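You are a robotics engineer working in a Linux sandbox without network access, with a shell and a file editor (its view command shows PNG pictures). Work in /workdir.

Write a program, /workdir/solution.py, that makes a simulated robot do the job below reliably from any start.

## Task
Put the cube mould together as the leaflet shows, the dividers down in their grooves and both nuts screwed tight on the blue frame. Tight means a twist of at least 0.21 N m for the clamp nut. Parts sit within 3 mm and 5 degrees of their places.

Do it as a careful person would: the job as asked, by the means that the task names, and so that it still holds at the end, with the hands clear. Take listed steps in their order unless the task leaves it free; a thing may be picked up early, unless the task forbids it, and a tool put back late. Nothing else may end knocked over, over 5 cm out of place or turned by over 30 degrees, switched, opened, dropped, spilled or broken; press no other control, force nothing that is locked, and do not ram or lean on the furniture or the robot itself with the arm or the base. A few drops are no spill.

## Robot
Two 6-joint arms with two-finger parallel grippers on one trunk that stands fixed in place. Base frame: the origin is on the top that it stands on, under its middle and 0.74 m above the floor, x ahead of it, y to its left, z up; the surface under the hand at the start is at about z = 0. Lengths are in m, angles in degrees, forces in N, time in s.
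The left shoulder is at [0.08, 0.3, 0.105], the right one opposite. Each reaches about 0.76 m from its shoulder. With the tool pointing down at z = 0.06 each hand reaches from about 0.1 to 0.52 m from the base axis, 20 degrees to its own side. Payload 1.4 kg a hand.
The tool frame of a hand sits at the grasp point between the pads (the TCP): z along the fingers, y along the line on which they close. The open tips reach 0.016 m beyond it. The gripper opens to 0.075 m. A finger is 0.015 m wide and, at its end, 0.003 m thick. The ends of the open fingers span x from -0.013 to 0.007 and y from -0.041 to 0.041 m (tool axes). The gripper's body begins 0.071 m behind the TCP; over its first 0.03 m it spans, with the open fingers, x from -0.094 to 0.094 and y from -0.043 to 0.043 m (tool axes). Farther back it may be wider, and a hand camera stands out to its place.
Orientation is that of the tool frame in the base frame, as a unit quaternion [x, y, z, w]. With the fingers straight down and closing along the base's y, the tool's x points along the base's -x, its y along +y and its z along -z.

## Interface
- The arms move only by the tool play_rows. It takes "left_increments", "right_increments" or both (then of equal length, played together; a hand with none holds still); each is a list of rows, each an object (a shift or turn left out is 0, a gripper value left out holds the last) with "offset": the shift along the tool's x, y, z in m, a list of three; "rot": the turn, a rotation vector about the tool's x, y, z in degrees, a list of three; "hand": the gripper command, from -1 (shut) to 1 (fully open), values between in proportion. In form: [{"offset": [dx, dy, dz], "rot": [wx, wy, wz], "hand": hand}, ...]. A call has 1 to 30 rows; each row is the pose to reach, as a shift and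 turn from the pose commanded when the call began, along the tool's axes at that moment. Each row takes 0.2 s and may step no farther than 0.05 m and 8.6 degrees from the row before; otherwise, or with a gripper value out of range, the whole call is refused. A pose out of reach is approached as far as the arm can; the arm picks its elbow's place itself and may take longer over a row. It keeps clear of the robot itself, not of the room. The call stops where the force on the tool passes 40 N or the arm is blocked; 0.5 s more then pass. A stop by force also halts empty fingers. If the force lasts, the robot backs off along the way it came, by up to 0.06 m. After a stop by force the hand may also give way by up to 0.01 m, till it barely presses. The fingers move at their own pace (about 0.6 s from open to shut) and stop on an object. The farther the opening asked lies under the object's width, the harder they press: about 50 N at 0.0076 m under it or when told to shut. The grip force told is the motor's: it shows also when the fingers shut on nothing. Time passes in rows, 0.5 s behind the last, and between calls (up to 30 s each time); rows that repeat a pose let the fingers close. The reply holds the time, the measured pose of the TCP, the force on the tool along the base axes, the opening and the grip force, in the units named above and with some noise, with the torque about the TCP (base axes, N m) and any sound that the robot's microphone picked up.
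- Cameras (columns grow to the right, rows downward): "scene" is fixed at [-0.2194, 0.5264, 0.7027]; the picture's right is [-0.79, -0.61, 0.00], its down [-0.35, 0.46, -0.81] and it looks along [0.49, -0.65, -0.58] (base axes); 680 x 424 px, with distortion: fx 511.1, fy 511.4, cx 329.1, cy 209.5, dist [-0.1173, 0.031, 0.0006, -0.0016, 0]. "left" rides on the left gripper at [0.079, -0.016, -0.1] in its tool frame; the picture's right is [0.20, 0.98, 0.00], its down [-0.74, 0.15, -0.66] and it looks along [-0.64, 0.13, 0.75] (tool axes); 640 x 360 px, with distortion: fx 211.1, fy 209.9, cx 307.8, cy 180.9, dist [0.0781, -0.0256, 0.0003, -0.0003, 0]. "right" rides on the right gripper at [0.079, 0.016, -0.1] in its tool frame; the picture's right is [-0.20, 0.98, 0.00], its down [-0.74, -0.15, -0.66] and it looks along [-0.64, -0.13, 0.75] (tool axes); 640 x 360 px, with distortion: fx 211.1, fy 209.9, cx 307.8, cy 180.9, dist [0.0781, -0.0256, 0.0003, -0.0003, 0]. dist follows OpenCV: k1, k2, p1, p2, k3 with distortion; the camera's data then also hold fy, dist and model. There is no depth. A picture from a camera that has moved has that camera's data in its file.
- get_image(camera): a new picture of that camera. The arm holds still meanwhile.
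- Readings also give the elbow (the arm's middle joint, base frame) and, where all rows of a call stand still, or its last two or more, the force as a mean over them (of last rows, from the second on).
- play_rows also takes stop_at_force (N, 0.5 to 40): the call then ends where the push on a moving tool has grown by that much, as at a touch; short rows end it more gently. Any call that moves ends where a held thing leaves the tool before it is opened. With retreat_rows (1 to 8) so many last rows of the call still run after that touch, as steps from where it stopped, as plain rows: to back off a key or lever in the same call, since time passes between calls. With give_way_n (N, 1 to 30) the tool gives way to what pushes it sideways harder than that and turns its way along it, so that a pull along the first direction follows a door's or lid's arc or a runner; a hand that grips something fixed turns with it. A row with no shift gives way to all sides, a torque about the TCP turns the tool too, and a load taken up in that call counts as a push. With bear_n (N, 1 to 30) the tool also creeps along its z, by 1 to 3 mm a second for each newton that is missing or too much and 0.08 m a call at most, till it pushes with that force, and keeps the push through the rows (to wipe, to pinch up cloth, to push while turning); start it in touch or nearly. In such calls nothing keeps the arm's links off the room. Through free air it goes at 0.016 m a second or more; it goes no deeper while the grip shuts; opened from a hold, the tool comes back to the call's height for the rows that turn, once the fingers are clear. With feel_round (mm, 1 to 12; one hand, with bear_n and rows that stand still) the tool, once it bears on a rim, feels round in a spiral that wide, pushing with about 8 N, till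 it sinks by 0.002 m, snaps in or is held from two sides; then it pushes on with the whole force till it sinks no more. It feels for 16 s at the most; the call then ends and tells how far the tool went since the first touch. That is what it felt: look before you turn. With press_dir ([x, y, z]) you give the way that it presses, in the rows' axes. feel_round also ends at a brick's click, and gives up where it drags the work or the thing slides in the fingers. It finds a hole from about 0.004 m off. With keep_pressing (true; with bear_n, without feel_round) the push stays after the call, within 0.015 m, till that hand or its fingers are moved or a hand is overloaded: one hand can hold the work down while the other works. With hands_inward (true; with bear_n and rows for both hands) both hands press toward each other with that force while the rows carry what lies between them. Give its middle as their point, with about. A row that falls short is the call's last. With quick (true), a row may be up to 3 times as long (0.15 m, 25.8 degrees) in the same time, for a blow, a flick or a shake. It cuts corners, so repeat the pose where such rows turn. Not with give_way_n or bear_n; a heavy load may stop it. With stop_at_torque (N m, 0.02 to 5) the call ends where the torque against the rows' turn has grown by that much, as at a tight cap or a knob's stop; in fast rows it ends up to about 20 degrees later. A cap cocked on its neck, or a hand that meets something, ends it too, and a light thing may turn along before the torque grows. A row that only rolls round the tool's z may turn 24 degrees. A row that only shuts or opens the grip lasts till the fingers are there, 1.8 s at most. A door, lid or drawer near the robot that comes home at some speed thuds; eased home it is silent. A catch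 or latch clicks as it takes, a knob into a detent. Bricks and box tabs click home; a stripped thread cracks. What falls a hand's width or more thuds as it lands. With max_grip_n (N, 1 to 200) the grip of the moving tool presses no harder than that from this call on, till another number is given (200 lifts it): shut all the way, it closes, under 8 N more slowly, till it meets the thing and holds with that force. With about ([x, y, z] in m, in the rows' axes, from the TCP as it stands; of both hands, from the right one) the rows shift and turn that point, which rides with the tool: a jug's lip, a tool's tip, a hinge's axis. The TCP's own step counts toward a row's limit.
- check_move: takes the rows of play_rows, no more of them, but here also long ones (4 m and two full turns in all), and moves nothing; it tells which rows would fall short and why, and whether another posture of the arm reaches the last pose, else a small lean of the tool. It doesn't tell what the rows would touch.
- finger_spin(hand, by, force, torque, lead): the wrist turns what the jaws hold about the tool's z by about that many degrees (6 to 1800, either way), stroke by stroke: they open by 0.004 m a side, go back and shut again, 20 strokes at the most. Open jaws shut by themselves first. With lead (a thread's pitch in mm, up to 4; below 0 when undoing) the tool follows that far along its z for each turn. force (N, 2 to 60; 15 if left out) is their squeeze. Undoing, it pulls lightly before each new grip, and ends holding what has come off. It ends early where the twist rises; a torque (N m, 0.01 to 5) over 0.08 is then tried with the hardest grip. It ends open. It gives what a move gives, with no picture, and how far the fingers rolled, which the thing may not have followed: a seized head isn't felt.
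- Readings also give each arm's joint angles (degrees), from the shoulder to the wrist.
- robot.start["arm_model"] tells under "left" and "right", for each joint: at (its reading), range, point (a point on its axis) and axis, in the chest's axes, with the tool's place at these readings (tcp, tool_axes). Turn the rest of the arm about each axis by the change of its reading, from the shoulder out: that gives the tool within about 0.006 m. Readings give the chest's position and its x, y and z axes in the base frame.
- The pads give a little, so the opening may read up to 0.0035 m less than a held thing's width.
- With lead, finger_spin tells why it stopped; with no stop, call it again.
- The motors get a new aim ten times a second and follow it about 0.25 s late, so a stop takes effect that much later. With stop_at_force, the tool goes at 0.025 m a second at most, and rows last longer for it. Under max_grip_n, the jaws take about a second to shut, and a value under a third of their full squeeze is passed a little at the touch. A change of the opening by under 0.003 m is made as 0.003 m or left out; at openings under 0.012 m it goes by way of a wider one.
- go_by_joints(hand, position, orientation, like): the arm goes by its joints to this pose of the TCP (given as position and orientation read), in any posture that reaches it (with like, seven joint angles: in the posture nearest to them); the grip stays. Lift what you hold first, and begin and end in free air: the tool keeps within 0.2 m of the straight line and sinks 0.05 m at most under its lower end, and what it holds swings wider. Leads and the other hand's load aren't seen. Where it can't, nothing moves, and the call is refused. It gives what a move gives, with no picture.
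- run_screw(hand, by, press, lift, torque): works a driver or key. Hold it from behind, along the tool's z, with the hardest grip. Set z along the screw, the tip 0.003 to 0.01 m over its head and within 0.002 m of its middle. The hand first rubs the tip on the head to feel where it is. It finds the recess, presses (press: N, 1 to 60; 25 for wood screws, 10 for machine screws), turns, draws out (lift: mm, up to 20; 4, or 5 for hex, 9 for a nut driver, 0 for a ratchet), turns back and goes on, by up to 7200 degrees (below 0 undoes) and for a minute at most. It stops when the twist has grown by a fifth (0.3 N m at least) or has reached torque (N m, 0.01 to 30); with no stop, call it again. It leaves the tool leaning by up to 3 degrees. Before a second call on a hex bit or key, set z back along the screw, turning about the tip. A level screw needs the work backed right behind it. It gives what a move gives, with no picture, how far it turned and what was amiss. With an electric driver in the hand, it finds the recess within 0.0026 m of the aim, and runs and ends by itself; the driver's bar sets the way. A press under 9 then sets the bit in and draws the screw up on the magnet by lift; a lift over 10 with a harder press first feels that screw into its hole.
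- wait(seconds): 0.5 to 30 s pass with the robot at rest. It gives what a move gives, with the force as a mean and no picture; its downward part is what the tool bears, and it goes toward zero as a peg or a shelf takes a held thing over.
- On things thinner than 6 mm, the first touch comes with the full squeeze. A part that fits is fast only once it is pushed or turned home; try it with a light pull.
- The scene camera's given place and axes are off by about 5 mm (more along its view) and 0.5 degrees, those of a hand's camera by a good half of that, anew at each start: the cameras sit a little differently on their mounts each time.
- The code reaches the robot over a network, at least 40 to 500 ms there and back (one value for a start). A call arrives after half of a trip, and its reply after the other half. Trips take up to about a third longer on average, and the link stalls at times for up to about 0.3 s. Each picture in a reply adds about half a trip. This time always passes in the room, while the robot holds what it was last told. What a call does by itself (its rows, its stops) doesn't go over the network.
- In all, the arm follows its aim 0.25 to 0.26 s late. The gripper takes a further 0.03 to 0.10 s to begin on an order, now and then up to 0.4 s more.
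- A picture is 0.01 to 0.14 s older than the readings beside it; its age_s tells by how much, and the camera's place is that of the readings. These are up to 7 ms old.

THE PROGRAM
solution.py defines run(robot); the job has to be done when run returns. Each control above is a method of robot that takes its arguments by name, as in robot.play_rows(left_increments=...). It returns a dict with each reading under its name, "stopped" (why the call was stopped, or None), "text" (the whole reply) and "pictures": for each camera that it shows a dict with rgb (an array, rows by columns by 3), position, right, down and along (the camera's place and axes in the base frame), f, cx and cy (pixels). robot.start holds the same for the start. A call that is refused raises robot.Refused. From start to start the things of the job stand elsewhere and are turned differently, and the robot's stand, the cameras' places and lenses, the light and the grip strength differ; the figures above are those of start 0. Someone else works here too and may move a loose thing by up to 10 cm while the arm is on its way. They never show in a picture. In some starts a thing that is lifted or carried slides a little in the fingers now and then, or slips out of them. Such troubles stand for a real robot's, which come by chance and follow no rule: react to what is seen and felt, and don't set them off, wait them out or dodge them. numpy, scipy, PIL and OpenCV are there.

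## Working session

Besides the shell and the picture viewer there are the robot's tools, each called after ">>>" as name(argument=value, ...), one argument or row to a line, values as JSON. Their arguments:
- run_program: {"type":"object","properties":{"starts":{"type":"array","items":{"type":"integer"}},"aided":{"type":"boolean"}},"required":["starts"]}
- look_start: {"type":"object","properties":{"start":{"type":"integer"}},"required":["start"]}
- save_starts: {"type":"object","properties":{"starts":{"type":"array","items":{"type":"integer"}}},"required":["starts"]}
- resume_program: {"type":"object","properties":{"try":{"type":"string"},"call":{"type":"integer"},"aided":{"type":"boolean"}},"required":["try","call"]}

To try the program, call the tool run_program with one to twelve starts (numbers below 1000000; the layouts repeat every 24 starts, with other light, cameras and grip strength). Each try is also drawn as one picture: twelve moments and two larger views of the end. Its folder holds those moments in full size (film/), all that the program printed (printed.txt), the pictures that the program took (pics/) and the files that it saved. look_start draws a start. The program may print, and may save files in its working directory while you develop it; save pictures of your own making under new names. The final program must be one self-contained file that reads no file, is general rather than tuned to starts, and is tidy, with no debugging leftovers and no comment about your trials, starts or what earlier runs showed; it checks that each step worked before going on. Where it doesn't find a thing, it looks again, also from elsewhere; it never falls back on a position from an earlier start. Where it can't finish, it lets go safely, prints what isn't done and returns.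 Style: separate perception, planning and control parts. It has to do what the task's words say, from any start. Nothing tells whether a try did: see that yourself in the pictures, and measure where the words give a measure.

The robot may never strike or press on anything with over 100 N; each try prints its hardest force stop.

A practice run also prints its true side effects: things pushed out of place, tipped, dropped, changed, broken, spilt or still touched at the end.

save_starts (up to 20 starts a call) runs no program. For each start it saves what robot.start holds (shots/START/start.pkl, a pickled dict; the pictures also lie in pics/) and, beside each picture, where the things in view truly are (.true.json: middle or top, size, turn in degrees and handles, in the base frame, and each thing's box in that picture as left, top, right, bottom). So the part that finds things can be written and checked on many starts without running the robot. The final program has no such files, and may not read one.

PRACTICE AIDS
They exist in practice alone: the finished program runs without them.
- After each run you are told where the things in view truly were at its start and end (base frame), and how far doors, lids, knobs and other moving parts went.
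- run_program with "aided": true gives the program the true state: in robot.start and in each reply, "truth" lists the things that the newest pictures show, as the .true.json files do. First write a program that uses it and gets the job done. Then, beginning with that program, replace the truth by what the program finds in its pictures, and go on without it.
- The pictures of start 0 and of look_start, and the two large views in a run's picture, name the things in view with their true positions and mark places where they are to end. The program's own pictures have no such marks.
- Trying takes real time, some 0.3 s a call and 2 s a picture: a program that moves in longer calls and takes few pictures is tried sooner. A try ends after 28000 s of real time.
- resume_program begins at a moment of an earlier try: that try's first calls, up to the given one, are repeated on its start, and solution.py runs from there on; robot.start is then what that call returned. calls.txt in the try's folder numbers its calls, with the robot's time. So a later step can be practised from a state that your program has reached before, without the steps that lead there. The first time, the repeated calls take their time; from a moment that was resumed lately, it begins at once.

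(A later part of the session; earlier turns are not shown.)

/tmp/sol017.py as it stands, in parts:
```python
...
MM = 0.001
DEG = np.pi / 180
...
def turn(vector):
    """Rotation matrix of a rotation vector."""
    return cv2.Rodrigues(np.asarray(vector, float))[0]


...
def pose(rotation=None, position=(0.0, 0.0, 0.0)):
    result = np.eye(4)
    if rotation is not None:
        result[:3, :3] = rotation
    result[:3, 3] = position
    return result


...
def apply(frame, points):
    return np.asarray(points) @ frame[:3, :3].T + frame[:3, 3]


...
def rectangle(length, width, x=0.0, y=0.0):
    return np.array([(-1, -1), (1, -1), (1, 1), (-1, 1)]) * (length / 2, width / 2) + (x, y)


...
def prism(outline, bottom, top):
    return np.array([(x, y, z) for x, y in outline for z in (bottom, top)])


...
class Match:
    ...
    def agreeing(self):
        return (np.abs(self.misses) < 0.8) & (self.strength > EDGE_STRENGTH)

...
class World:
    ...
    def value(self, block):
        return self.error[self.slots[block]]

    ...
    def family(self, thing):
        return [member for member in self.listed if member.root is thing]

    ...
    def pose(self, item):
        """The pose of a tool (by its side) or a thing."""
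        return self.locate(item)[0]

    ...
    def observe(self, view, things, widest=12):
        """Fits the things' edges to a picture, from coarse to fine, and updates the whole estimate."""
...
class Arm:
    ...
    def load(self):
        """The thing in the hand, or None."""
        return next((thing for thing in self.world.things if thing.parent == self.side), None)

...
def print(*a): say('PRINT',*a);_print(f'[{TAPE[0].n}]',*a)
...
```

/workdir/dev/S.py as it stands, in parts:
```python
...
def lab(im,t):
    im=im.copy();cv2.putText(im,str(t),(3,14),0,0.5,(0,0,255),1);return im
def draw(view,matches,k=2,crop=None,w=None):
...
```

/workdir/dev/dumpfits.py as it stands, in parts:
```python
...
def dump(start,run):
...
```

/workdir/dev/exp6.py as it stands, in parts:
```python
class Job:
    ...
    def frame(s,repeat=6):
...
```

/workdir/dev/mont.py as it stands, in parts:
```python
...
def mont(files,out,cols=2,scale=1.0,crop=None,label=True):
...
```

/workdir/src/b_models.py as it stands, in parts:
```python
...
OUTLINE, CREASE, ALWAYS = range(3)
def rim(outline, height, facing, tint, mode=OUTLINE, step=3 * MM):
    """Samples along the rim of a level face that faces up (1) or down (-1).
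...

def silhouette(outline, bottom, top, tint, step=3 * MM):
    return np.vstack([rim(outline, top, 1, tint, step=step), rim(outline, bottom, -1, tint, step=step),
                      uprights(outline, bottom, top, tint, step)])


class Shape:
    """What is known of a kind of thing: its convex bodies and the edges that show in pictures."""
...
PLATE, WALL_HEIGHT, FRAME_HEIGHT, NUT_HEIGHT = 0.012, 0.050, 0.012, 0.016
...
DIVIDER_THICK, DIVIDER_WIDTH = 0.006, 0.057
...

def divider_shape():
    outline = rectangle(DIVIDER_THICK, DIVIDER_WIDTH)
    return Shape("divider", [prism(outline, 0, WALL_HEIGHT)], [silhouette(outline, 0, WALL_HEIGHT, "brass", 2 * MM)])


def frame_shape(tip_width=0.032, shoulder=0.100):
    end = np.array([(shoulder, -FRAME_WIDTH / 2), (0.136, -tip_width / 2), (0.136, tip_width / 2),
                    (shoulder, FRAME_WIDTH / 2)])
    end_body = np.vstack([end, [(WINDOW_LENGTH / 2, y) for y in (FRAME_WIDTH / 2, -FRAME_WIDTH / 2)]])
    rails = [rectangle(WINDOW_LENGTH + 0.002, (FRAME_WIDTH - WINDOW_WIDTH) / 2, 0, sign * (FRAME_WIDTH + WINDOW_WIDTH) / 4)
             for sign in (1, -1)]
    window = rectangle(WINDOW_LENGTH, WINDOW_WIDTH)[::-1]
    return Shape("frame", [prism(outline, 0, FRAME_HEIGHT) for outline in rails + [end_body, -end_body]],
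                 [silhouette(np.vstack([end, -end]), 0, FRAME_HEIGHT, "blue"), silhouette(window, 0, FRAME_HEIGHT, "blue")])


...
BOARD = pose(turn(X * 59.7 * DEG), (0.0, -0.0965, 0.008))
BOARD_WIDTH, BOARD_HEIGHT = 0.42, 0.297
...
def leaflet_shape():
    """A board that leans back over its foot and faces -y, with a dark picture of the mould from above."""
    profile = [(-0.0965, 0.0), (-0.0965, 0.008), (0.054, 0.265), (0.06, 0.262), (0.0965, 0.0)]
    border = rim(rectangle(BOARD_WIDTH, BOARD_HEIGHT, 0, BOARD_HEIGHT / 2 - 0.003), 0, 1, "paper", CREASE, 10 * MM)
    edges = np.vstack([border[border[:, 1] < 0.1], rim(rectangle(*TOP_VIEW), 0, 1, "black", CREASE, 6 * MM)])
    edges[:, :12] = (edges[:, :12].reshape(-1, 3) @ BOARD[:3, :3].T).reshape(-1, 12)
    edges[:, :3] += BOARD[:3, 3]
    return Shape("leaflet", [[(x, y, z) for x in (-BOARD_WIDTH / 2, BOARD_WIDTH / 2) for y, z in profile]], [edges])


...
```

```bash
cd /workdir; sed -n 251,531p src/g_job.py
```

```text
        transfer, place = plan_next(self.world, things, self.base, [place for place in places if not place.thing], self.table)
        if transfer is None:
            raise Trouble(f"no way was found to bring a {places[0].shape.name} to its place")
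        arm = self.arms[transfer.grasp.side]
        if not arm.load:
            self.take_up(arm, transfer)
        if place is None:
            self.set_down(arm, transfer.goal.local @ transfer.goal_turn)
        else:
            self.put_in(arm, place, transfer.goal_turn)
        return place is not None

    def take_up(self, arm, transfer):
        world, thing, handling = self.world, transfer.thing, HANDLING[transfer.thing.shape]

        def grasp():
            return world.pose(thing) @ transfer.start_turn @ transfer.grasp.tool
        planned, root = grasp(), thing.root
        self.visit(arm.side, [world.joints_for(arm.side, raised(planned, LIFT))], handling.opening)
        view, was = arm.look(), world.pose(root)
        if root is self.base:
            world.loosen(thing, spread(1, 2))
            if refuted(self.check_base(view, [thing])):
                thing.parent, thing.local, thing.lost = None, world.pose(thing), True
        elif spot(world, view, root, was):
            equal_turns = HANDLING[root.shape].turns if root in HANDLING.keys() | {thing} else [np.eye(4)]
            transfer.start_turn = min((variant @ transfer.start_turn for variant in equal_turns), key=lambda variant: separation(
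                world.pose(thing) @ variant @ transfer.grasp.tool, planned)[1])
        shift, angle = separation(grasp(), planned)
        if root.lost or thing.lost or shift > 0.008 or angle > 5 * DEG + handling.turns[0][0, 0] * (thing.shape is NUT) * 6 * DEG:
            raise Trouble(f"the {root.shape.name} is not where it was")
        arm.settle([raised(grasp(), LIFT - 0.006)], 2 * MM, 1)
        arm.settle([grasp()], 1.5 * MM, 2)
        arm.grip(0)
        if abs(arm.gap - handling.width) > 2.5 * MM:
            arm.grip(handling.opening)
            raise Trouble(f"the {thing.shape.name} was not gripped")
        miss = inverse(grasp()) @ arm.tool
        sliding = np.r_[miss[:3, 3], turn_of(miss)] * (1, 0, 1, 0, 1, 0)
        world.put(thing, arm.side, inverse(transfer.grasp.tool @ nudge(sliding)), spread((1, 0.3, 1), (0.4, 1, 0.4)))
        arm.sag = np.zeros(6)
        lifted = raised(arm.tool, LIFT)
        arm.trace([lifted])
        arm.allow_for_miss(lifted)

    def check_load(self, arm, sigma):
        """Looks how the thing lies in the hand, and where the base is."""
        self.world.loosen(arm.load, sigma)
        match, = self.check_base(arm.look(), [arm.load], 22)
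        if refuted([match]):
            raise Trouble(f"the {arm.load.shape.name} does not lie in the hand as it did")

    def set_down(self, arm, frame):
        """Sets the thing in the hand down on the table."""
        world, thing = self.world, arm.load
        self.visit(arm.side, [world.joints_for(arm.side, arm.tool_for(raised(frame, LIFT)))])
        self.check_load(arm, IN_HAND)
        arm.settle([arm.tool_for(raised(frame, 0.012))], 2 * MM, 2)
        self.press_down(arm, frame)
        self.let_go(arm, None, flat_pose(*world.pose(thing)[:2, 3], yaw_of(world.pose(thing))), resting(2, 2))
        if not spot(world, arm.look(), thing, world.pose(thing)):
            raise Trouble(f"the {thing.shape.name} did not stay where it was set down")

    def press_down(self, arm, frame):
        """Lowers the thing in the hand until it rests at this pose, with a light push."""
        arm.trace([arm.tool_for(raised(frame, -0.0045 - max(arm.sag[2], 0)))], 0.004)

    def let_go(self, arm, parent, local, sigma):
        thing = arm.load
        arm.relax()
        arm.grip(HANDLING[thing.shape].release)
        self.world.put(thing, parent, local, sigma)
        arm.rise(LIFT)

    def put_in(self, arm, place, variant):
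        """Brings the thing in the hand to its place on the base, lets go and checks that it sits there."""
        world, thing = self.world, arm.load

        def local():
            return (self.groove_pose(place) if thing.shape is DIVIDER else place.local) @ variant

        def goal(height=0.0):
            return raised(world.pose(self.base) @ local(), height)
        self.visit(arm.side, [world.joints_for(arm.side, arm.tool_for(goal(place.approach)))])
        self.check_load(arm, IN_HAND)
        lead_in = self.lead_into_grooves if thing.shape is DIVIDER else self.lead_over_pegs
        for attempt in range(4):
            if lead_in(arm, place, goal, attempt) and self.push_home(arm, place, goal):
                break
            arm.settle([arm.tool_for(goal(place.approach))], 2 * MM, 1, 0.005)
            self.check_load(arm, IN_HAND)
        else:
            raise Trouble(f"the {thing.shape.name} does not go into its place")
        self.let_go(arm, self.base, local(), UNSETTLED)
        world.loosen(self.base, resting(0.3, 0.2) * SIDEWAYS)
        view, before = arm.look(), world.snapshot()
        matches = self.check_base(view, [thing])
        miss = world.value(thing)
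        if refuted(matches) or abs(miss[2]) > 2 * MM or np.linalg.norm(miss[3:5]) > 3 * DEG:
            raise Trouble(f"the {thing.shape.name} does not sit in its place")
        world.restore(before)
        world.put(thing, self.base, thing.local, SETTLED)
        self.check_base(view)
        place.thing = thing

    def groove_pose(self, place):
        """The pose of a divider between the grooves as the walls really stand."""
        walls = [self.world.local_pose(wall.thing) for wall in self.steps[0]]
        left, right = (apply(wall, (place.local[0, 3] * np.sign(wall[0, 0]), -GROOVE_DEPTH, WALL_HEIGHT)) for wall in walls)
        return flat_pose(*(left + right)[:2] / 2, np.arctan2(right[0] - left[0], left[1] - right[1]), PLATE)

    def depths(self, arm, feet, level):
        """How far these points of the thing in the hand are below a level."""
        return level - apply(self.world.pose(arm.load), feet)[:, 2]

    def work_in(self, arm, entry, feet, level, sway, sizes=(0, 1, 1.3, 1.6, 2, 2.4)):
        """Bears lightly toward the entry pose and sways wider and wider, until the feet are below the level."""
        phases = np.arange(1, 17) * np.pi / 4
        for count, size in enumerate(sizes):
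            sways = np.c_[np.sin(phases), np.cos(phases) * (-1) ** count, np.sin(1.5 * phases)] * sway * (MM, MM, DEG) * size
            frames = [displaced(entry, np.r_[turn(Z * yaw_of(entry)) @ (x, y, 0), 0, 0, yaw]) for x, y, yaw in sways if size]
            arm.trace([arm.tool_for(frame) for frame in frames + [entry]], 0.004 if size else 0.002)
            if self.depths(arm, feet, level).min() > 0:
                return True
            arm.allow_for_miss(arm.tool_for(entry), 0.6 * SIDEWAYS)
        return False

    def lead_over_pegs(self, arm, place, goal, attempt):
        """Gets the holes of a wall, the frame or a nut over their pins or studs."""
        arm.settle([arm.tool_for(goal(place.guided + 0.005))])
        self.check_load(arm, IN_HAND / 3)
        arm.settle([arm.tool_for(goal(place.guided + 0.004))], 1.2 * MM, 2)
        return self.work_in(arm, goal(place.guided - 0.008), place.feet, goal(place.guided - 0.0025)[2, 3], place.sway,
                            (0, 1, 1.3, 1.6, 2, 2.4)[attempt > 0:])

    def lead_into_grooves(self, arm, place, goal, attempt):
        """Gets one lower corner of a divider into its groove, and then the other."""
        def tilted(sign, outward, height, tilt):
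            return goal() @ nudge(np.r_[0, sign * outward, WALL_HEIGHT + height, -sign * tilt * DEG, 0, 0], sign * place.feet[0])

        def cost(sign):
            tools = [arm.tool_for(tilted(sign, 0, height, 12)) for height in (0.008, -0.008)]
            reach = reach_cost(self.world, arm.side, tools)
            return reach + (crowding_cost(Space(self.world, arm.side, arm.gap, [arm.load]), tools) if reach < np.inf else 0)
        signs = sorted((1, -1), key=cost)
        sign = signs[attempt % 2 if cost(signs[1]) < np.inf else 0]
        arm.settle([arm.tool_for(tilted(sign, -0.0015, 0.005, 12))])
        self.check_load(arm, IN_HAND / 3)
        arm.settle([arm.tool_for(tilted(sign, -0.0015, 0.004, 12))], 1.2 * MM, 2)
        if not self.work_in(arm, tilted(sign, -0.0015, -0.007, 12), [sign * place.feet[0]], WALL_TOP - 0.002, (2, 0, 0)):
            return False
        arm.trace([arm.tool_for(tilted(sign, 0.0005, -0.008, 11)), arm.tool_for(tilted(sign, 0.001, -0.009, 6))], 0.003)
        if not self.work_in(arm, tilted(sign, 0.001, -0.0125, 4), place.feet, WALL_TOP - 0.002, place.sway):
            return False
        arm.trace([arm.tool_for(goal(WALL_HEIGHT - 0.018))], 0.003)
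        return True

    def push_home(self, arm, place, goal):
        """Makes sure that the thing in the hand is in its guides, and lowers it all the way."""
        self.check_load(arm, IN_HAND * (0.2, 1, 0.5, 1, 1, 1))
        if self.depths(arm, place.feet, goal(place.guided)[2, 3]).min() < 1.5 * MM:
            return False
        self.press_down(arm, goal())
        level = goal(0.0018)[2, 3]
        return (self.depths(arm, place.feet, level).min() > 0
                or self.work_in(arm, goal(-0.007 - max(arm.sag[2], 0)), place.feet, level, place.sway, (0.7, 1, 1.5)))

    def clamp(self, nuts):
        """Screws the nuts down. Neither is tightened before both are near the frame, or it would tip the frame."""
        for nut, gap in zip(nuts, (0.6 * MM, 0.1 * MM)):
            self.persist(lambda: self.run_down(nut, gap), 4)
        for nut in nuts * 2:
            self.persist(lambda: self.tighten(nut), 4)

    def seat_of(self, nut):
        return self.world.pose(self.base) @ flat_pose(nut.local[0, 3], 0, 0, FRAME_TOP)

    def reach_for(self, nut):
        """Brings an open hand round a nut on its stud. Returns the arm and the tool poses of its stroke."""
        world = self.world
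        side, stroke = plan_strokes(world, nut, self.seat_of(nut), STROKE_STEP)
        if side is None:
            raise Trouble("no way was found to turn a nut")
        arm = self.arms[side]
        if np.linalg.norm(arm.tool[:3, 3] - self.seat_of(nut)[:3, 3]) > 0.032:
            entry = stroke[stroke_entry(world, side, self.seat_of(nut), stroke)]
            self.leave_nuts()
            self.visit(side, [world.joints_for(side, raised(self.seat_of(nut) @ entry, 0.03))], HANDLING[NUT].release)
            if refuted(self.check_base(arm.look(), [nut])):
                raise Trouble("a nut is not on its stud")
            arm.settle([raised(self.seat_of(nut) @ entry, 0.026)], 2 * MM, 1)
            arm.settle([self.seat_of(nut) @ entry], 1.5 * MM, 2)
        return arm, stroke

    def leave_nuts(self):
        for arm in self.arms.values():
            if arm.tool[2, 3] < FRAME_TOP + 0.035:
                arm.rise(0.03)

    def regrip(self, arm, nut, stroke):
        """Turns the open hand back to the start of its stroke and grips the nut. Returns the stroke's true poses."""
        tools = [self.seat_of(nut) @ tool for tool in stroke]
        here = np.argmin([separation(tool, arm.tool)[1] for tool in tools])
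        arm.settle(tools[here:0:-1] + tools[:1], 1.8 * MM, 2, ROW_SHIFT)
        arm.grip(0)
        if abs(arm.gap - HANDLING[NUT].width) > 2.5 * MM:
            raise Trouble("a nut was not gripped")
        return tools

    def run_down(self, nut, gap):
        """Turns a nut until it is this far above the frame. Tells whether a look bears that out."""
        world = self.world
        arm, stroke = self.reach_for(nut)
        for count in itertools.count():
            steps = min(int((nut.local[2, 3] - FRAME_TOP - gap) / THREAD_PITCH * 2 * np.pi / STROKE_STEP), len(stroke) - 1)
            if steps < 5:
                break
            arm.trace(self.regrip(arm, nut, stroke)[:steps + 1], ROW_SHIFT)
            nut.local = raised(nut.local, -steps * STROKE_STEP * THREAD_PITCH / (2 * np.pi))
            arm.grip(HANDLING[NUT].release)
            if count % 3 == 0:
                self.check_base(arm.look(), [nut])
        before = world.snapshot()
        world.loosen(nut, spread((0, 0, 3), 0))
        self.check_base(arm.look(), [nut])
        height = world.local_pose(nut)[2, 3]
        world.restore(before)
        if height > nut.local[2, 3] + 2 * MM:
            nut.local = raised(nut.local, height - nut.local[2, 3] - MM)
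            return False
        return True

    def tighten(self, nut):
        """Turns a nut on until the fingers slip on it. Tells whether the twist was well beyond tight."""
        arm, stroke = self.reach_for(nut)
        resisted = nut in self.twists
        for _ in range(int(3 * np.pi / STROKE_STEP / len(stroke)) + 1):
            tools, twists = self.regrip(arm, nut, stroke), []
            index = 0
            while index < len(tools) - 1 and len(twists) < 16:
                ahead = tools[index + 1:index + (2 if resisted else 9)]
                arm.trace(ahead, ROW_SHIFT)
                index += len(ahead)
                resisted = resisted or arm.moment[2] > 0.16
                twists += [arm.moment[2]] * bool(resisted)
            arm.play(line(arm.aim, displaced(arm.measured, arm.sag), 0.006))
            arm.grip(HANDLING[NUT].release)
            if len(twists) > 1 and sorted(twists)[-2] > TIGHT + 0.09:
                self.twists[nut] = sorted(twists)[-2]
                return True
        return False

    def finish(self):
        """Puts down what is in a hand, takes the hands clear and says what is not done."""
        for arm in self.arms.values():
            with contextlib.suppress(Trouble):
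                if arm.load:
                    self.unload(arm)
        self.leave_nuts()
        for side in SIDES:
            with contextlib.suppress(Trouble):
                self.park(side)
        undone = [f"a {place.shape.name} is not in its place" for places in self.steps for place in places if not place.thing]
        undone += ["a nut is not tight" for place in self.steps[-1] if place.thing and place.thing not in self.twists]
        print("Not done: " + "; ".join(undone) if undone else "The mould is assembled.")

    def unload(self, arm):
        planner = Planner(self.world, arm.load)
        transfers = (planner.direct([planner.station(None, frame)]) for frame in planner.free_spots(self.table))
        transfer = next((transfer for transfer in transfers if transfer), None)
        if transfer:
            self.set_down(arm, transfer.goal.local @ transfer.goal_turn)


def run(robot):
    job = Job(robot)
    try:
        job.work()
    except (Failure, Trouble, robot.Refused) as reason:
        print(f"Giving up: {reason}")
    job.finish()
```

```bash
cd /workdir; cat dev/harness.py dev/mk.sh dev/S.py dev/rp.py dev/dumpfits.py; cat /tmp/l.sh /tmp/v.py /tmp/t.py
```

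```text
# ---- development only ----
import pickle, time, traceback, zlib
np.set_printoptions(precision=2,suppress=True,linewidth=200)
class Tape:
    def __init__(s,robot):
        s.robot=robot;s.Refused=robot.Refused;s.start=robot.start;s.log=[('start',{},robot.start)];s.truth=robot.start.get('truth');s.n=0
    def __getattr__(s,name):
        def call(**kw):
            s.n+=1
            try: rep=getattr(s.robot,name)(**kw)
            except s.Refused as e:
                s.log.append((name,kw,('refused',str(e))));raise
            s.log.append((name,kw,rep))
            if rep.get('truth'): s.truth=rep['truth']
            snd=[l for l in rep.get('text','').split('\n') if 'sound' in l or 'heard' in l]
            if snd: say('SOUND',snd)
            return rep
        return call
    def dump(s): pickle.dump(s.log,open('tape.pkl','wb'))
def e6(A,B):
    d=inverse(B)@A;return np.r_[d[:3,3]/MM,turn_of(d)/DEG].round(1)
LOG=[];TAPE=[None];_print=print
def say(*a): LOG.append(f'[{TAPE[0].n}] '+' '.join(str(x) for x in a))
def print(*a): say('PRINT',*a);_print(f'[{TAPE[0].n}]',*a)
def wrapm(cls,name,before=None,after=None):
    f=getattr(cls,name)
    def g(s,*a,**k):
        if before: say(name,before(s,*a,**k))
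        r=f(s,*a,**k)
        if after: say(' ',name,after(s,r,*a,**k))
        return r
    setattr(cls,name,g)
def P3(F): return f'({F[0,3]:.3f},{F[1,3]:.3f},{F[2,3]:.3f},{yaw_of(F)/DEG:.0f})'
def ms(M): return ' '.join(f'{m.thing.shape.name}:{m.agreeing.sum()}/{len(m.edges)}' for m in M)
_spot=spot
def spot(w,v,t,guess=None):
    r=_spot(w,v,t,guess)
    if r or guess is not None: say('  spot',v.camera,t.shape.name,r and P3(w.pose(t)),r and ms([w.last.get(t)] if w.last.get(t) else []),'' if guess is None or not r else e6(w.pose(t),guess))
    return r
World.last={}
_obs=World.observe
def obs(s,v,things,widest=12):
    M=_obs(s,v,things,widest);s.lastM=M;return M
World.observe=obs
wrapm(Scout,'check_base',None,lambda s,r,v,others=(),widest=12:ms(s.world.lastM)+' '+' '.join(str(np.r_[s.world.value(t)[:3]/MM,s.world.value(t)[3:]/DEG].round(1)) for t in others))
wrapm(Scout,'search',lambda s,w:[t.shape.name for t in w],lambda s,r,w:[t.shape.name for t in s.missing])
wrapm(Scout,'calibrate',None,lambda s,r,side:(side,(s.world.value((side,'zero'))/DEG).round(1)))
wrapm(Job,'take_up',lambda s,a,t:f'{t.thing.shape.name} {a.side} lean {tilt_of(t.grasp.tool)/DEG:.0f} at {t.grasp.tool[:3,3]/MM} cost {t.cost:.1f} -> {"base" if t.goal.parent else "table"} {P3(t.goal.local)}',lambda s,r,a,t:f'gap {a.gap} sag {a.sag[:3]/MM} F {a.force} M {a.moment}')
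wrapm(Job,'work_in',None,lambda s,r,a,entry,feet,level,*x:f'{r} depth {s.depths(a,feet,level)/MM} miss {e6(s.world.pose(a.load),entry)} F {a.force}')
wrapm(Job,'press_down',None,lambda s,r,a,f:f'miss {e6(s.world.pose(a.load),f)} F {a.force}')
wrapm(Job,'put_in',None,lambda s,r,a,p,v:f'{p.shape.name} {e6(s.world.local_pose(p.thing),p.local@v)}')
wrapm(Job,'reach_for',None,lambda s,r,n:f'{r[0].side} span {4*len(r[1])-4} lean {tilt_of(r[1][0])/DEG:.0f}')
wrapm(Job,'run_down',None,lambda s,r,n,g:r)
wrapm(Job,'tighten',None,lambda s,r,n:(r,s.twists.get(n)))
_run=run
def run(robot):
    TAPE[0]=robot=Tape(robot);t0=time.process_time()
    try: _run(robot)
    except Exception: print(traceback.format_exc()[-700:])
    finally:
        say('cpu',round(time.process_time()-t0));open('log.txt','w').write('\n'.join(LOG)+'\n');robot.dump()
#!/bin/bash
cd /workdir; for f in src/*.py; do cat $f; echo; echo; done | python3 -c "import sys,re;print(re.sub(r\"\\n{4,}\",\"\\n\\n\\n\",sys.stdin.read()).rstrip())" > /tmp/final.py; cat /tmp/final.py dev/harness.py "$@" > solution.py; python3 -c "import ast;ast.parse(open('solution.py').read())"
import sys,pickle,time,json,glob,os
sys.path.insert(0,'/workdir/dev')
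from build import source
open('/tmp/S_src.py','w').write(source())
exec(compile(source(),'/tmp/S_src.py','exec'))
from mont import mont
np.set_printoptions(precision=4,suppress=True,linewidth=170)
def pics(run,tag=None,side=None):
    return [e for e in pickle.load(open(f'/workdir/runs/{run}/log.pkl','rb')) if e[0]=='pic' and (tag is None or e[2]==tag) and (side is None or e[1]==side)]
def lab(im,t):
    im=im.copy();cv2.putText(im,str(t),(3,14),0,0.5,(0,0,255),1);return im
def draw(view,matches,k=2,crop=None,w=None):
    im=(np.clip(view.colours*(190,158,108)/255,0,1)**0.8*255).astype(np.uint8)[:,:,::-1]
    im=cv2.resize(im,None,fx=k,fy=k,interpolation=cv2.INTER_CUBIC);allp=[]
    for m in matches:
        if not len(m.edges): continue
        px=m.found-m.normals*np.where(np.isfinite(m.misses),m.misses,0)[:,None]
        for p,ok in zip(px,m.agreeing):
            if np.abs(p).max()<2000: cv2.circle(im,(int(((p[0]+.5)*k-.5)*16),int(((p[1]+.5)*k-.5)*16)),10,(0,255,0) if ok else (0,0,255),-1,cv2.LINE_AA,4)
        allp.append(px)
    if crop is not None:
        if len(crop)==2:
            c=np.median(allp[0],0) if allp else view.size/2
            x0=int(np.clip(c[0]-crop[0]/2,0,view.size[0]-crop[0]));y0=int(np.clip(c[1]-crop[1]/2,0,view.size[1]-crop[1]));crop=(x0,y0,x0+crop[0],y0+crop[1])
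        im=im[int(crop[1]*k):int(crop[3]*k),int(crop[0]*k):int(crop[2]*k)]
    return im
KINDS={'mould base':'BASE','grooved wall':'WALL','mould divider':'DIVIDER','filling frame':'FRAME','clamp nut':'NUT','divider holder':'HOLDER','leaflet':'LEAFLET'}
def truth_things(w,truth,sig=(1,0.5)):
    out={}
    for t in truth:
        sh=globals().get(KINDS[t['name']])
        if sh is None: continue
        th=w.put(w.add(sh),None,flat_pose(t['centre'][0],t['centre'][1],t['yaw']*DEG,t['foot_top_z'][0]),resting(*sig))
        out.setdefault(sh.name,[]).append(th)
    return out
def truth_all(i):
    out=[]
    for f in sorted(glob.glob(f'/workdir/shots/{i}/pics/*.true.json')):
        for t in json.load(open(f))['things']:
            if not any(u['name']==t['name'] and np.allclose(u['centre'],t['centre'],atol=2e-3) for u in out): out.append(t)
    return out
def layout(i):
    d=pickle.load(open(f'/workdir/shots/{i}/start.pkl','rb'));T=truth_all(i)
    w=World()
    for side in SIDES:
        w.joints[side]=parked(side);w.gaps[side]=0.075
    th=truth_things(w,[t for t in T if t['name']!='mould divider'])
    th['divider']=[w.put(w.add(DIVIDER),th['holder'][0],flat_pose(x,0,0,SLOT_FLOOR),resting(.5,.5)) for x in SLOTS]
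    return w,th,d
def tape(run):
    return pickle.load(open(glob.glob(f'/workdir/runs/{int(run):03d}_*/tape.pkl')[0],'rb'))
def tim(L,n): return np.ascontiguousarray(list(L[n][2]['pictures'].values())[0]['rgb'][:,:,::-1])
def tape2(start,run='*'):
    return pickle.load(open(sorted(glob.glob(f'/workdir/runs/{run}_start{start}/tape.pkl'))[-1],'rb'))
def truth_of(L):
    T=[]
    for e in L:
        if isinstance(e[2],dict):
            for t in e[2].get('truth') or []:
                if not any(u['name']==t['name'] and np.allclose(u['centre'],t['centre'],atol=2e-3) for u in T): T.append(t)
    return T
class Fake: pass
def replay(s,run='*'):
    """yields (world, things, view) for each picture of a calibration tape, with true things"""
    L=tape2(s,run);R=Fake();R.start=L[0][2];w=World();arms={d:Arm(R,w,d) for d in SIDES}
    T=truth_of(L)
    if not any(t['name']=='leaflet' for t in T): T+=[t for t in truth_all(s%24) if t['name']=='leaflet']
    th=truth_things(w,[t for t in T if t['name']!='mould divider'])
    th['divider']=[w.put(w.add(DIVIDER),th['holder'][0],flat_pose(x,0,0,SLOT_FLOOR),resting(.5,.5)) for x in SLOTS]
    v=w.view('scene',R.start['pictures']['scene']);yield w,th,v,0
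    k={d:0 for d in SIDES}
    for n,(name,kw,rep) in enumerate(L):
        if name=='play_rows':
            for a in arms.values(): a.note(rep)
        elif name=='get_image':
            c=kw['camera'];v=w.view(c,rep['pictures'][c])
            if c in SIDES:
                arms[c].skew=v.joints-arm_joints(c,arms[c].measured)
                v.m=w.observe(v,th['base'],35 if k[c]<2 else 12);w.observe_fingers(v);k[c]+=1
            yield w,th,v,n
"""replays a try with the program it ran; keeps the last fit of each picture"""
import sys,pickle,glob,os,io,contextlib
import numpy as np,cv2
sys.path.insert(0,'/workdir/dev')
from mont import mont
class Stop(BaseException): pass
class Rp:
    class Refused(Exception): pass
    def __init__(s,L,upto): s.L,s.n,s.upto,s.start=L,0,upto,L[0][2]
    def __getattr__(s,name):
        def call(**kw):
            if s.n>=s.upto or s.n+1>=len(s.L): raise Stop()
            s.n+=1;e=s.L[s.n]
            if e[0]!=name: print('DIVERGED',s.n);raise Stop()
            if isinstance(e[2],tuple): raise s.Refused(e[2][1])
            return e[2]
        return call
def folder(start,run='*'): return sorted(glob.glob(f'/workdir/runs/{run}_start{start}'))[-1]
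def rp(start,upto=10**6,run='*',keep=(),hook=None):
    d=folder(start,run);L=pickle.load(open(d+'/tape.pkl','rb'));os.chdir('/tmp')
    ns={};exec(compile(open(d+'/solution.py').read(),d+'/solution.py','exec'),ns)
    R=Rp(L,upto);fits={};jobs=[];ns['Tape'].dump=lambda s:0;ns['_print']=lambda *a:0
    ob=ns['World'].observe
    def obs(s,v,things,*a,**k):
        M=ob(s,v,things,*a,**k)
        if R.n in keep: fits.setdefault(R.n,[]).append((v,M))
        return M
    ns['World'].observe=obs
    ini=ns['Job'].__init__
    def init(s,r): jobs.append(s);ini(s,r)
    ns['Job'].__init__=init
    if hook: hook(ns,R)
    try: ns['run'](R)
    except Stop: pass
    return ns,jobs[0],fits,L
def draw(view,matches,k=2,crop=None):
    im=(np.clip(view.colours*(190,158,108)/255,0,1)**0.8*255).astype(np.uint8)[:,:,::-1]
    im=cv2.resize(im,None,fx=k,fy=k,interpolation=cv2.INTER_CUBIC);allp=[]
    for m in matches:
        if not len(m.edges): continue
        px=m.found-m.normals*np.where(np.isfinite(m.misses),m.misses,0)[:,None]
        for p,ok in zip(px,m.agreeing):
            if np.abs(p).max()<2000: cv2.circle(im,(int(((p[0]+.5)*k-.5)*16),int(((p[1]+.5)*k-.5)*16)),12,(0,255,0) if ok else (0,0,255),-1,cv2.LINE_AA,4)
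        allp.append(px)
    if crop is not None:
        if len(crop)==2:
            c=np.median(allp[0],0) if allp else view.size/2
            x0=int(np.clip(c[0]-crop[0]/2,0,view.size[0]-crop[0]));y0=int(np.clip(c[1]-crop[1]/2,0,view.size[1]-crop[1]));crop=(x0,y0,x0+crop[0],y0+crop[1])
        im=im[int(crop[1]*k):int(crop[3]*k),int(crop[0]*k):int(crop[2]*k)]
    return np.ascontiguousarray(im)
def lab(im,t):
    im=im.copy();cv2.putText(im,str(t),(3,14),0,0.5,(0,0,255),1);return im
def tim(L,n): return np.ascontiguousarray(list(L[n][2]['pictures'].values())[0]['rgb'][:,:,::-1])
def tp(start,run='*'): return pickle.load(open(folder(start,run)+'/tape.pkl','rb'))
"""saves the estimator's state before each check_base of some tries"""
import sys;sys.path.insert(0,'/workdir/dev')
from rp import *
import warnings;warnings.simplefilter('ignore')
def dump(start,run):
    out=[]
    def hook(ns,R):
        f=ns['Scout'].check_base
        def cb(s,view,others=(),*a,**k):
            w=s.world;ix={t:i for i,t in enumerate(w.listed)};ix[w.fingers]='fingers'
            key=lambda b: ix.get(b,b) if not isinstance(b,tuple) else b
            out.append(dict(start=start,n=R.n,camera=view.camera,pic=R.L[R.n][2]['pictures'][view.camera],error=w.error.copy(),cov=w.covariance.copy(),slots={key(b):v for b,v in w.slots.items()},joints=dict(w.joints),gaps=dict(w.gaps),wood=dict(w.wood),
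                things=[(t.shape.name,key(t.parent),t.local,t.pivot,t.lost) for t in w.listed],others=[ix[t] for t in others],caller=sys._getframe(1).f_code.co_name,caller2=sys._getframe(2).f_code.co_name,truth=R.L[R.n][2].get('truth')))
            return f(s,view,others,*a,**k)
        ns['Scout'].check_base=cb
    rp(start,run=run,hook=hook)
    pickle.dump(out,open(f'/tmp/fits_{run}_{start}.pkl','wb'));print(start,len(out),flush=True)
for s in sys.argv[2:]: dump(int(s),sys.argv[1])
#!/bin/bash
d=$(ls -d /workdir/runs/${RUN:-*}_start$1 | tail -1)
awk -F'[][]' -v a=$2 -v b=$3 '$2>=a && $2<=b' $d/log.txt | sed -E 's/check_base/cb/;s/divider/d/g;s/wall/w/g;s/ (d|w|nut|base|frame):0\/0//g;s/ +/ /g;s/\[ /[/g' | cut -c1-${W:-170}
import sys;sys.path.insert(0,'/workdir/dev')
from rp import *
st=int(sys.argv[1]);K=[int(a) for a in sys.argv[4:]];k=float(sys.argv[2]);crop=eval(sys.argv[3])
ns,job,fits,L=rp(st,max(K),keep=K,run=os.environ.get('RUN','*'))
ims=[lab(draw(*fits[n][0],k,crop),n) if n in fits else lab(tim(L,n),n) for n in K]
mont(ims,'/workdir/pics/m.png',2 if len(K)>1 else 1)
import sys;sys.path.insert(0,'/workdir/dev')
from rp import *
np.set_printoptions(precision=4,suppress=True,linewidth=200)
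L=tp(int(sys.argv[1]),os.environ.get('RUN','*'))
for n in range(int(sys.argv[2]),int(sys.argv[3])+1):
    name,kw,r=L[n]
    if name=='get_image': print(n,'img',kw['camera']);continue
    s='left' if 'left_increments' in kw else 'right';rows=kw[s+'_increments']
    print(n,s[0],len(rows),np.array(rows[-1]['offset']).round(4),np.array(rows[-1]['rot']).round(0),round(rows[-1].get('hand',9),2),'pos',np.array(r[s+'_position']),'F',r[s+'_ft_force'],'gap',r[s+'_finger_gap'],r[s+'_finger_force'],r['stopped'] or '')
```

```bash
cd /workdir; sleep 60; cat /tmp/d1.txt /tmp/d2.txt | wc -l; cat /tmp/bash_jobs.1000/c99bfdf6b77e/rc; tail -30 dev/S.py | grep -n "def fits\|def rebuild"; cat dev/mock.py; cat dev/build.py dev/mont.py
```

```text
12
0
21:def fits(run,starts):
24:def rebuild(d):
"""kinematic stand-in for the robot, with perfect sight"""
import sys
sys.path.insert(0,'/workdir/dev')
from S import *
class Mock:
    class Refused(Exception): pass
    def __init__(s,i):
        s.start=pickle.load(open(f'/workdir/shots/{i}/start.pkl','rb'));s.start['truth']=truth_all(i)
        s.T={d:pose(Rotation.from_quat(s.start[d+'_orientation']).as_matrix(),s.start[d+'_position']) for d in SIDES};s.gap={d:0.075 for d in SIDES};s.rows=0;s.width=0.016
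    def reply(s):
        r={'stopped':None,'text':''}
        for d in SIDES: r.update({d+'_position':s.T[d][:3,3].tolist(),d+'_orientation':Rotation.from_matrix(s.T[d][:3,:3]).as_quat().tolist(),d+'_ft_force':[0,0,0],d+'_moment':[0,0,.4],d+'_finger_gap':s.gap[d]})
        return r
    def play_rows(s,**kw):
        for d in SIDES:
            T0=s.T[d]
            for row in kw.get(d+'_increments',[]):
                T=T0@pose(turn(np.array(row['rot'])*DEG),row['offset']);a,b=separation(T,s.T[d]);assert a<0.05 and b<8.6*DEG,(a,b/DEG)
                s.T[d]=T;s.rows+=1
                if 'hand' in row: s.gap[d]=(row['hand']+1)/2*0.075 or s.width
        return s.reply()
    def get_image(s,camera):
        p=dict(s.start['pictures'][camera]);p['rgb']=np.zeros_like(p['rgb'])+np.uint8([180,150,105])
        if camera in SIDES:
            C=s.T[camera]@MOUNT[camera];p.update(position=C[:3,3],right=C[:3,0],down=C[:3,1],along=C[:3,2])
        return {'pictures':{camera:p}}
def play(i):
    os.chdir('/tmp');ns={};exec(compile(open('/workdir/solution.py').read(),'/workdir/solution.py','exec'),ns)
    m=Mock(i);T=[t for t in m.start['truth'] if t['name']!='mould divider']
    if not any(t['name']=='leaflet' for t in T): T+=[t for t in truth_of(tape2(i+24)) if t['name']=='leaflet']
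    def fspot(w,v,t,guess=None):
        if guess is None:
            k=next((u for u in T if KINDS[u['name']].lower()==t.shape.name),None)
            if k is None: return False
            T.remove(k);guess=flat_pose(*k['centre'][:2],k['yaw']*DEG)
        w.put(t,None,guess,resting(.5,.3));return True
    def fobs(s,v,things,widest=12):
        s.covariance*=0.02/np.maximum(1e-9,1) if s.covariance.max()>1e-5 else 1
        M=[ns['Match'](t,np.zeros((20,14)),None,None,np.ones(20)) for t in things]
        for x in M: x.misses=np.zeros(20)
        return M
    ns['_spot']=fspot;ns['_obs']=fobs
    tu=ns['Job'].take_up
    def take_up(s,a,t): m.width=ns['HANDLING'][t.thing.shape].width;return tu(s,a,t)
    ns['Job'].take_up=take_up;ns['Tape'].dump=lambda s:0
    print(i,end=': ');ns['run'](m);print('   rows',m.rows,ns['LOG'][-1],flush=True)
if __name__=='__main__':
    for i in sys.argv[1:]: play(int(i))
import glob,sys
def source(upto=None):
    fs=sorted(glob.glob('/workdir/src/*.py'))
    if upto: fs=[f for f in fs if f.split('/')[-1][0]<=upto]
    return ''.join(open(f).read() for f in fs)
import sys,cv2,numpy as np
def mont(files,out,cols=2,scale=1.0,crop=None,label=True):
    ims=[]
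    for f in files:
        im=cv2.imread(f) if isinstance(f,str) else f
        if crop: im=im[crop[1]:crop[3],crop[0]:crop[2]]
        if scale!=1: im=cv2.resize(im,None,fx=scale,fy=scale,interpolation=cv2.INTER_CUBIC if scale>1 else cv2.INTER_AREA)
        im=im.copy()
        if isinstance(f,str) and label: cv2.putText(im,f.split('/')[-1][:-4],(3,14),0,0.45,(0,0,255),1)
        ims.append(im)
    h=max(i.shape[0] for i in ims);w=max(i.shape[1] for i in ims)
    ims=[cv2.copyMakeBorder(i,0,h-i.shape[0],0,w-i.shape[1],0) for i in ims]
    while len(ims)%cols: ims.append(np.zeros_like(ims[0]))
    cv2.imwrite(out,np.vstack([np.hstack(ims[i:i+cols]) for i in range(0,len(ims),cols)]))
if __name__=='__main__':
    mont(sys.argv[4:],sys.argv[1],int(sys.argv[2]),float(sys.argv[3]))
```

```bash
cd /workdir; tail -14 dev/S.py; export OMP_NUM_THREADS=1; cat > /tmp/a.py <<'EOF'
import sys;sys.path.insert(0,'/workdir/dev')
from S import *
D=[d for d in fits('017',[49,52,53,56,57,50,55,59,51]) ]
import collections
c=collections.Counter((d['things'][d['others'][0]][0] if d['others'] else '-',d['caller'],d['caller2']) for d in D)
for k,v in c.items(): print(k,v)
EOF
python3 /tmp/a.py
```

```text
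            if c in SIDES:
                arms[c].skew=v.joints-arm_joints(c,arms[c].measured)
                v.m=w.observe(v,th['base'],35 if k[c]<2 else 12);w.observe_fingers(v);k[c]+=1
            yield w,th,v,n
def fits(run,starts):
    for s in starts:
        yield from pickle.load(open(f'/tmp/fits_{run}_{s}.pkl','rb'))
def rebuild(d):
    w=World();w.listed=[Thing(globals()[t[0].upper()]) for t in d['things']]
    un=lambda k: w.listed[k] if isinstance(k,int) else w.fingers if k=='fingers' else k
    for t,(_,p,l,pv,lost) in zip(w.listed,d['things']): t.parent,t.local,t.pivot,t.lost=un(p),l,pv,lost
    w.slots={un(k):v for k,v in d['slots'].items()};w.error=d['error'].copy();w.covariance=d['cov'].copy();w.joints=dict(d['joints']);w.gaps=dict(d['gaps']);w.wood=dict(d['wood'])
    v=View(d['camera'],d['pic'],w.wood[d['camera']],w.gaps.get(d['camera']))
    return w,v,[w.listed[i] for i in d['others']],w.listed[1]
('-', 'calibrate', 'g') 72
('wall', 'check_load', 'put_in') 40
('wall', 'check_load', 'lead_over_pegs') 37
('wall', 'check_load', 'push_home') 36
('wall', 'put_in', 'g') 18
('-', 'put_in', 'g') 62
('wall', 'check_load', 'set_down') 4
('divider', 'check_load', 'put_in') 71
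('divider', 'check_load', 'lead_into_grooves') 67
('divider', 'check_load', 'push_home') 60
('divider', 'put_in', 'g') 31
('divider', 'take_up', 'g') 2
('frame', 'check_load', 'put_in') 26
('frame', 'check_load', 'lead_over_pegs') 22
('frame', 'check_load', 'push_home') 22
('frame', 'put_in', 'g') 6
('frame', 'take_up', 'g') 1
('frame', 'check_load', 'set_down') 2
('nut', 'check_load', 'put_in') 11
('nut', 'check_load', 'lead_over_pegs') 11
('nut', 'check_load', 'push_home') 11
('nut', 'put_in', 'g') 11
('nut', 'take_up', 'g') 1
('nut', 'reach_for', 'g') 30
('nut', 'run_down', 'g') 40
('divider', 'check_load', 'set_down') 3
```

```bash
cd /workdir; export OMP_NUM_THREADS=1; cat > /tmp/a.py <<'EOF'
import sys;sys.path.insert(0,'/workdir/dev')
from S import *
D=[d for d in fits('017',[49,52,53,56,57,50,55,59,51]) if d['others'] and d['things'][d['others'][0]][0]=='divider']
pickle.dump(D,open('/tmp/divfits.pkl','wb'))
ims=[]
sel=[d for d in D if d['caller2']=='lead_into_grooves'][::6][:12]
for d in sel:
    w,v,o,b=rebuild(d);M=w.observe(v,o+w.family(b),22)
    im=draw(v,M[:1],3,(130,110));
    px=np.median(M[0].found,0);x0=int(np.clip(px[0]-65,0,510));y0=int(np.clip(px[1]-55,0,250))
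    raw=cv2.resize(d['pic']['rgb'][y0:y0+110,x0:x0+130,::-1],None,fx=3,fy=3,interpolation=cv2.INTER_CUBIC)
    ims.append(lab(raw,f"{d['start']} {d['n']}"))
mont(ims,'/workdir/pics/m.png',4)
EOF
python3 /tmp/a.py
```

```text
(no output)
```

View /workdir/pics/m.png

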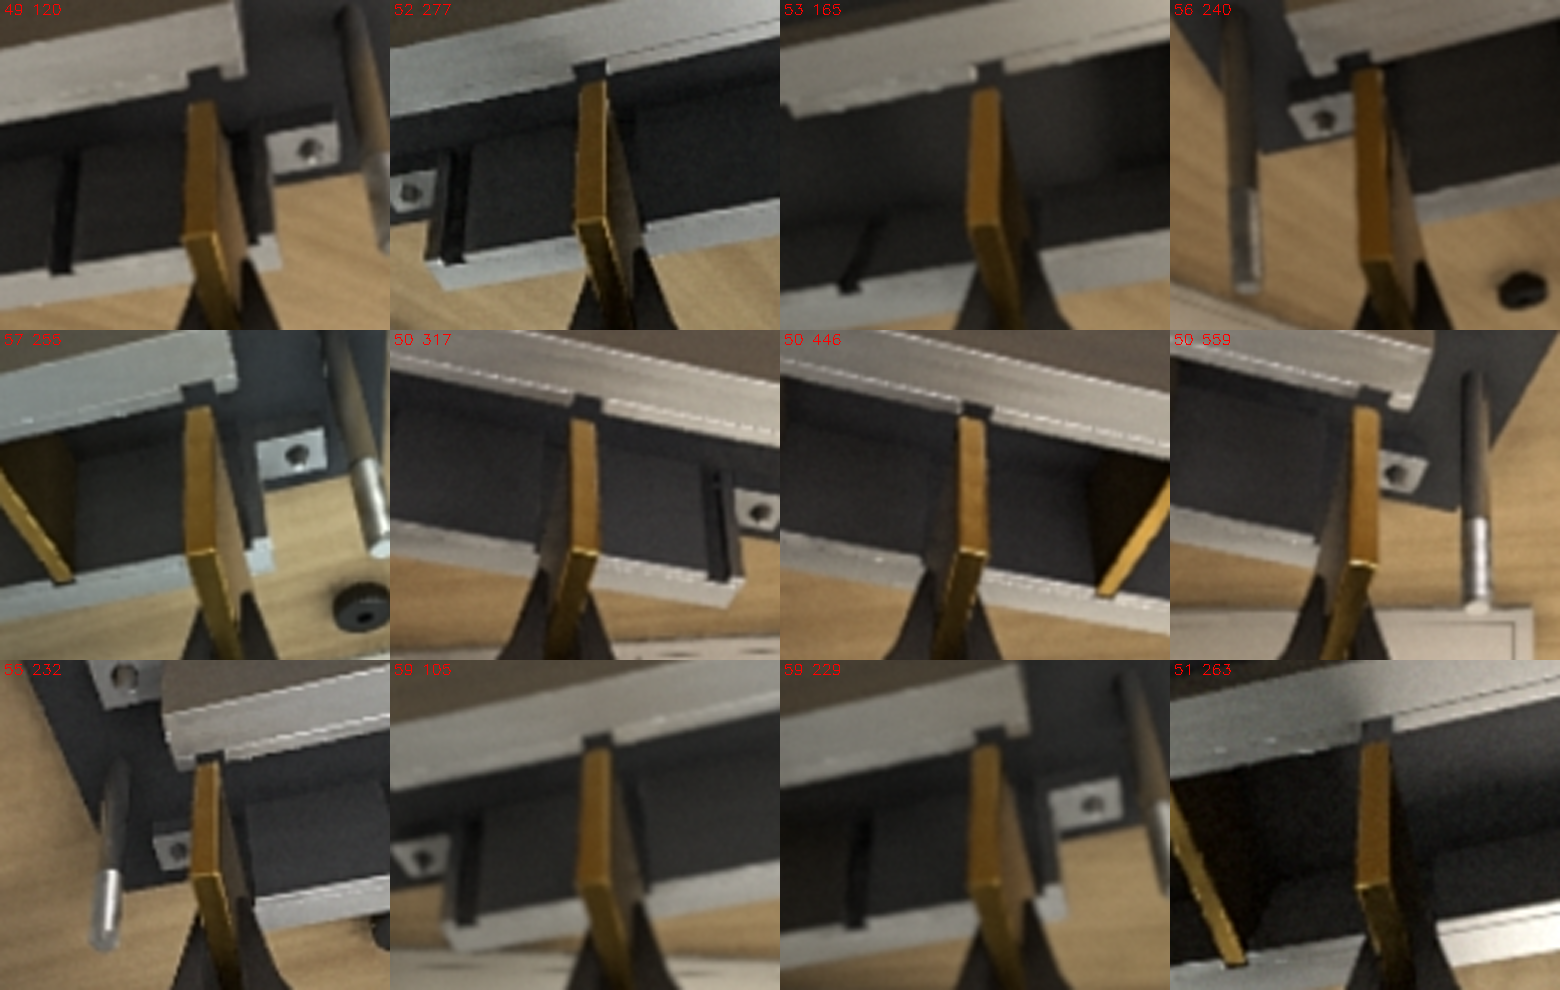

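```bash
cd /workdir; export OMP_NUM_THREADS=1; cp -r src /tmp/src_017; python3 - <<'EOF'
import re
p='src/b_models.py';s=open(p).read()
old=s[s.index('def divider_shape'):s.index('def frame_shape')]
new='''def divider_shape():
    """The broad faces mirror their surroundings, so only the rims of the narrow faces count."""
    outline = rectangle(DIVIDER_THICK, DIVIDER_WIDTH)
    edges = [rim(outline, WALL_HEIGHT, 1, "brass", CREASE, 2 * MM), rim(outline, 0, -1, "brass", CREASE, 2 * MM)]
    end = rim(rectangle(DIVIDER_THICK, WALL_HEIGHT), DIVIDER_WIDTH / 2, 1, "brass", CREASE, 2 * MM)
    edges += [carried(pose(turn(X * sign * 90 * DEG), Z * WALL_HEIGHT / 2), end) for sign in (1, -1)]
    edges = np.vstack(edges)
    edges[np.abs(edges[:, 3]) > 0.5, 13] = OUTLINE
    return Shape("divider", [prism(outline, 0, WALL_HEIGHT)], edges)


'''
s=s.replace(old,new)
s=s.replace('''def silhouette(outline''','''def carried(frame, edges):
    """Edge samples moved by a pose."""
    directions = edges[:, 3:12].reshape(-1, 3) @ frame[:3, :3].T
    return np.c_[apply(frame, edges[:, :3]), directions.reshape(-1, 9), edges[:, 12:]]


def silhouette(outline''',1)
s=s.replace('''    edges[:, :12] = (edges[:, :12].reshape(-1, 3) @ BOARD[:3, :3].T).reshape(-1, 12)
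    edges[:, :3] += BOARD[:3, 3]
    return Shape("leaflet", [[(x, y, z) for x in (-BOARD_WIDTH / 2, BOARD_WIDTH / 2) for y, z in profile]], [edges])''','''    body = [(x, y, z) for x in (-BOARD_WIDTH / 2, BOARD_WIDTH / 2) for y, z in profile]
    return Shape("leaflet", [body], carried(BOARD, edges))''')
open(p,'w').write(s)
EOF
cat > /tmp/a.py <<'EOF'
import sys;sys.path.insert(0,'/workdir/dev')
from S import *
np.set_printoptions(precision=1,suppress=True,linewidth=170)
D=pickle.load(open('/tmp/divfits.pkl','rb'))
ims=[]
for d in D:
    if d['caller']!='put_in': continue
    w,v,o,b=rebuild(d);M=w.observe(v,o+w.family(b),12)
    t=o[0];val=w.value(t);sd=np.sqrt(np.diag(w.covariance)[w.slots[t]])
    print(d['start'],d['n'],f'{M[0].agreeing.sum()}/{len(M[0].edges)}',val[:3]/MM,val[3:]/DEG,sd[:3]/MM,sd[3:]/DEG)
    ims.append(lab(draw(v,M[:1],3,(130,110)),f"{d['start']} {d['n']}"))
mont(ims[::3][:12],'/workdir/pics/m.png',4)
EOF
python3 /tmp/a.py
```

```text
49 148 27/47 [0.  0.4 2.7] [-1.3  0.9 -0.5] [0.5 0.5 0.7] [1.3 0.6 0.2]
49 174 38/50 [-0.2  0.2  2.6] [-1.5 -0.7 -0.2] [0.5 0.5 0.8] [1.2 0.6 0.2]
49 199 48/52 [-0.2  0.5  2.5] [-1.4 -0.4  0.1] [0.5 0.5 0.6] [1.2 0.5 0.2]
49 228 41/49 [-0.1  0.4  2.8] [-1.6 -0.1 -0.3] [0.5 0.5 0.8] [1.2 0.5 0.2]
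49 255 26/47 [ 0.1 -0.4  4.1] [ 1.4  0.1 -1.5] [0.5 0.5 1.6] [1.1 0.6 0.2]
52 288 45/46 [-0.1 -0.   3.2] [ 1.  -0.3  0.3] [0.5 0.5 1.3] [1.2 0.6 0.2]
52 313 46/53 [-0.2  0.4  2.3] [-0.6 -0.3  0.1] [0.5 0.5 0.7] [1.2 0.5 0.2]
52 338 32/49 [-0.  -0.1  2.1] [-1.4 -0.4 -1.5] [0.5 0.5 0.7] [1.3 0.6 0.2]
52 363 37/50 [-0.2  0.1  3.1] [-1.4 -1.  -1.1] [0.5 0.5 0.6] [0.7 0.5 0.1]
53 136 27/52 [ 0.1 -0.1 13.6] [ 0.2  1.2 -0.8] [0.4 0.5 1.5] [1.  0.6 0.2]
53 178 27/48 [-0.1  0.3 14.2] [-2.8  1.8 -0.9] [0.4 0.5 1.7] [1.  0.6 0.2]
53 206 44/53 [-0.2  0.3  2.3] [-1.2 -0.3 -0.1] [0.5 0.5 0.7] [1.3 0.6 0.2]
53 228 30/51 [0.  0.3 9.9] [-2.8  1.7 -0.9] [0.5 0.5 1.6] [1.  0.6 0.2]
56 172 38/50 [-0.1  0.4 10.6] [-2.4  2.9  0.4] [0.4 0.5 1.4] [1.  0.6 0.2]
56 200 34/46 [0.1 0.2 1.1] [0.4 1.2 0.2] [0.5 0.5 0.6] [1.3 0.5 0.2]
56 227 39/56 [-0.7  0.8 24. ] [-3.2  5.7 -0.1] [0.3 0.5 1.2] [1.  0.4 0.2]
56 253 36/58 [-0.4  0.8 17.9] [-4.5  4.4  0.4] [0.4 0.5 1. ] [0.9 0.5 0.2]
57 152 41/53 [ 0.1 -0.1 11.4] [-0.7  0.7 -1.3] [0.5 0.5 1.5] [0.9 0.6 0.2]
57 175 32/46 [-0.   0.1  4.2] [-0.6  0.1 -0.2] [0.5 0.5 1.6] [0.8 0.6 0.2]
57 220 33/46 [ 0.2 -0.   2.6] [-2.7 -0.  -2.3] [0.5 0.5 0.8] [1.4 0.6 0.2]
57 266 41/55 [ 0.2  0.1 16.3] [-2.6  1.4 -1.2] [0.4 0.5 1.3] [0.9 0.5 0.2]
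50 349 29/45 [-0.   0.3  2.9] [-0.9 -0.8  0.3] [0.5 0.5 0.6] [0.7 0.6 0.1]
50 433 26/46 [0.  0.5 3.7] [-1.5 -0.6  0.4] [0.5 0.5 0.9] [1.3 0.6 0.2]
50 531 30/44 [0.  0.3 2.8] [-1.4 -0.2  0.3] [0.5 0.5 0.8] [1.3 0.6 0.2]
55 195 35/56 [0.1 0.1 3.2] [-3.4  0.4 -1.4] [0.5 0.5 0.8] [1.3 0.6 0.2]
55 221 40/54 [-0.3  0.6 21.5] [-4.   3.2 -0.1] [0.4 0.5 1.3] [1.  0.5 0.2]
59 118 27/50 [ 0.1  0.2 11.6] [-2.5  1.1 -1. ] [0.4 0.5 1.4] [1.  0.6 0.2]
59 141 31/46 [0.  0.5 3.3] [-2.9  0.4 -1. ] [0.5 0.5 0.8] [1.3 0.6 0.2]
51 226 37/50 [-0.1  0.6 13.7] [-1.9  3.1  0.8] [0.4 0.5 1.3] [0.8 0.5 0.2]
51 250 32/50 [-0.3 -0.3 11.5] [ 4.2 -1.1 -1.4] [0.5 0.5 1.5] [0.9 0.6 0.2]
51 274 28/43 [-0.1 -0.2 12.1] [ 2.8 -1.6 -1.3] [0.4 0.5 1.4] [0.8 0.5 0.2]
```

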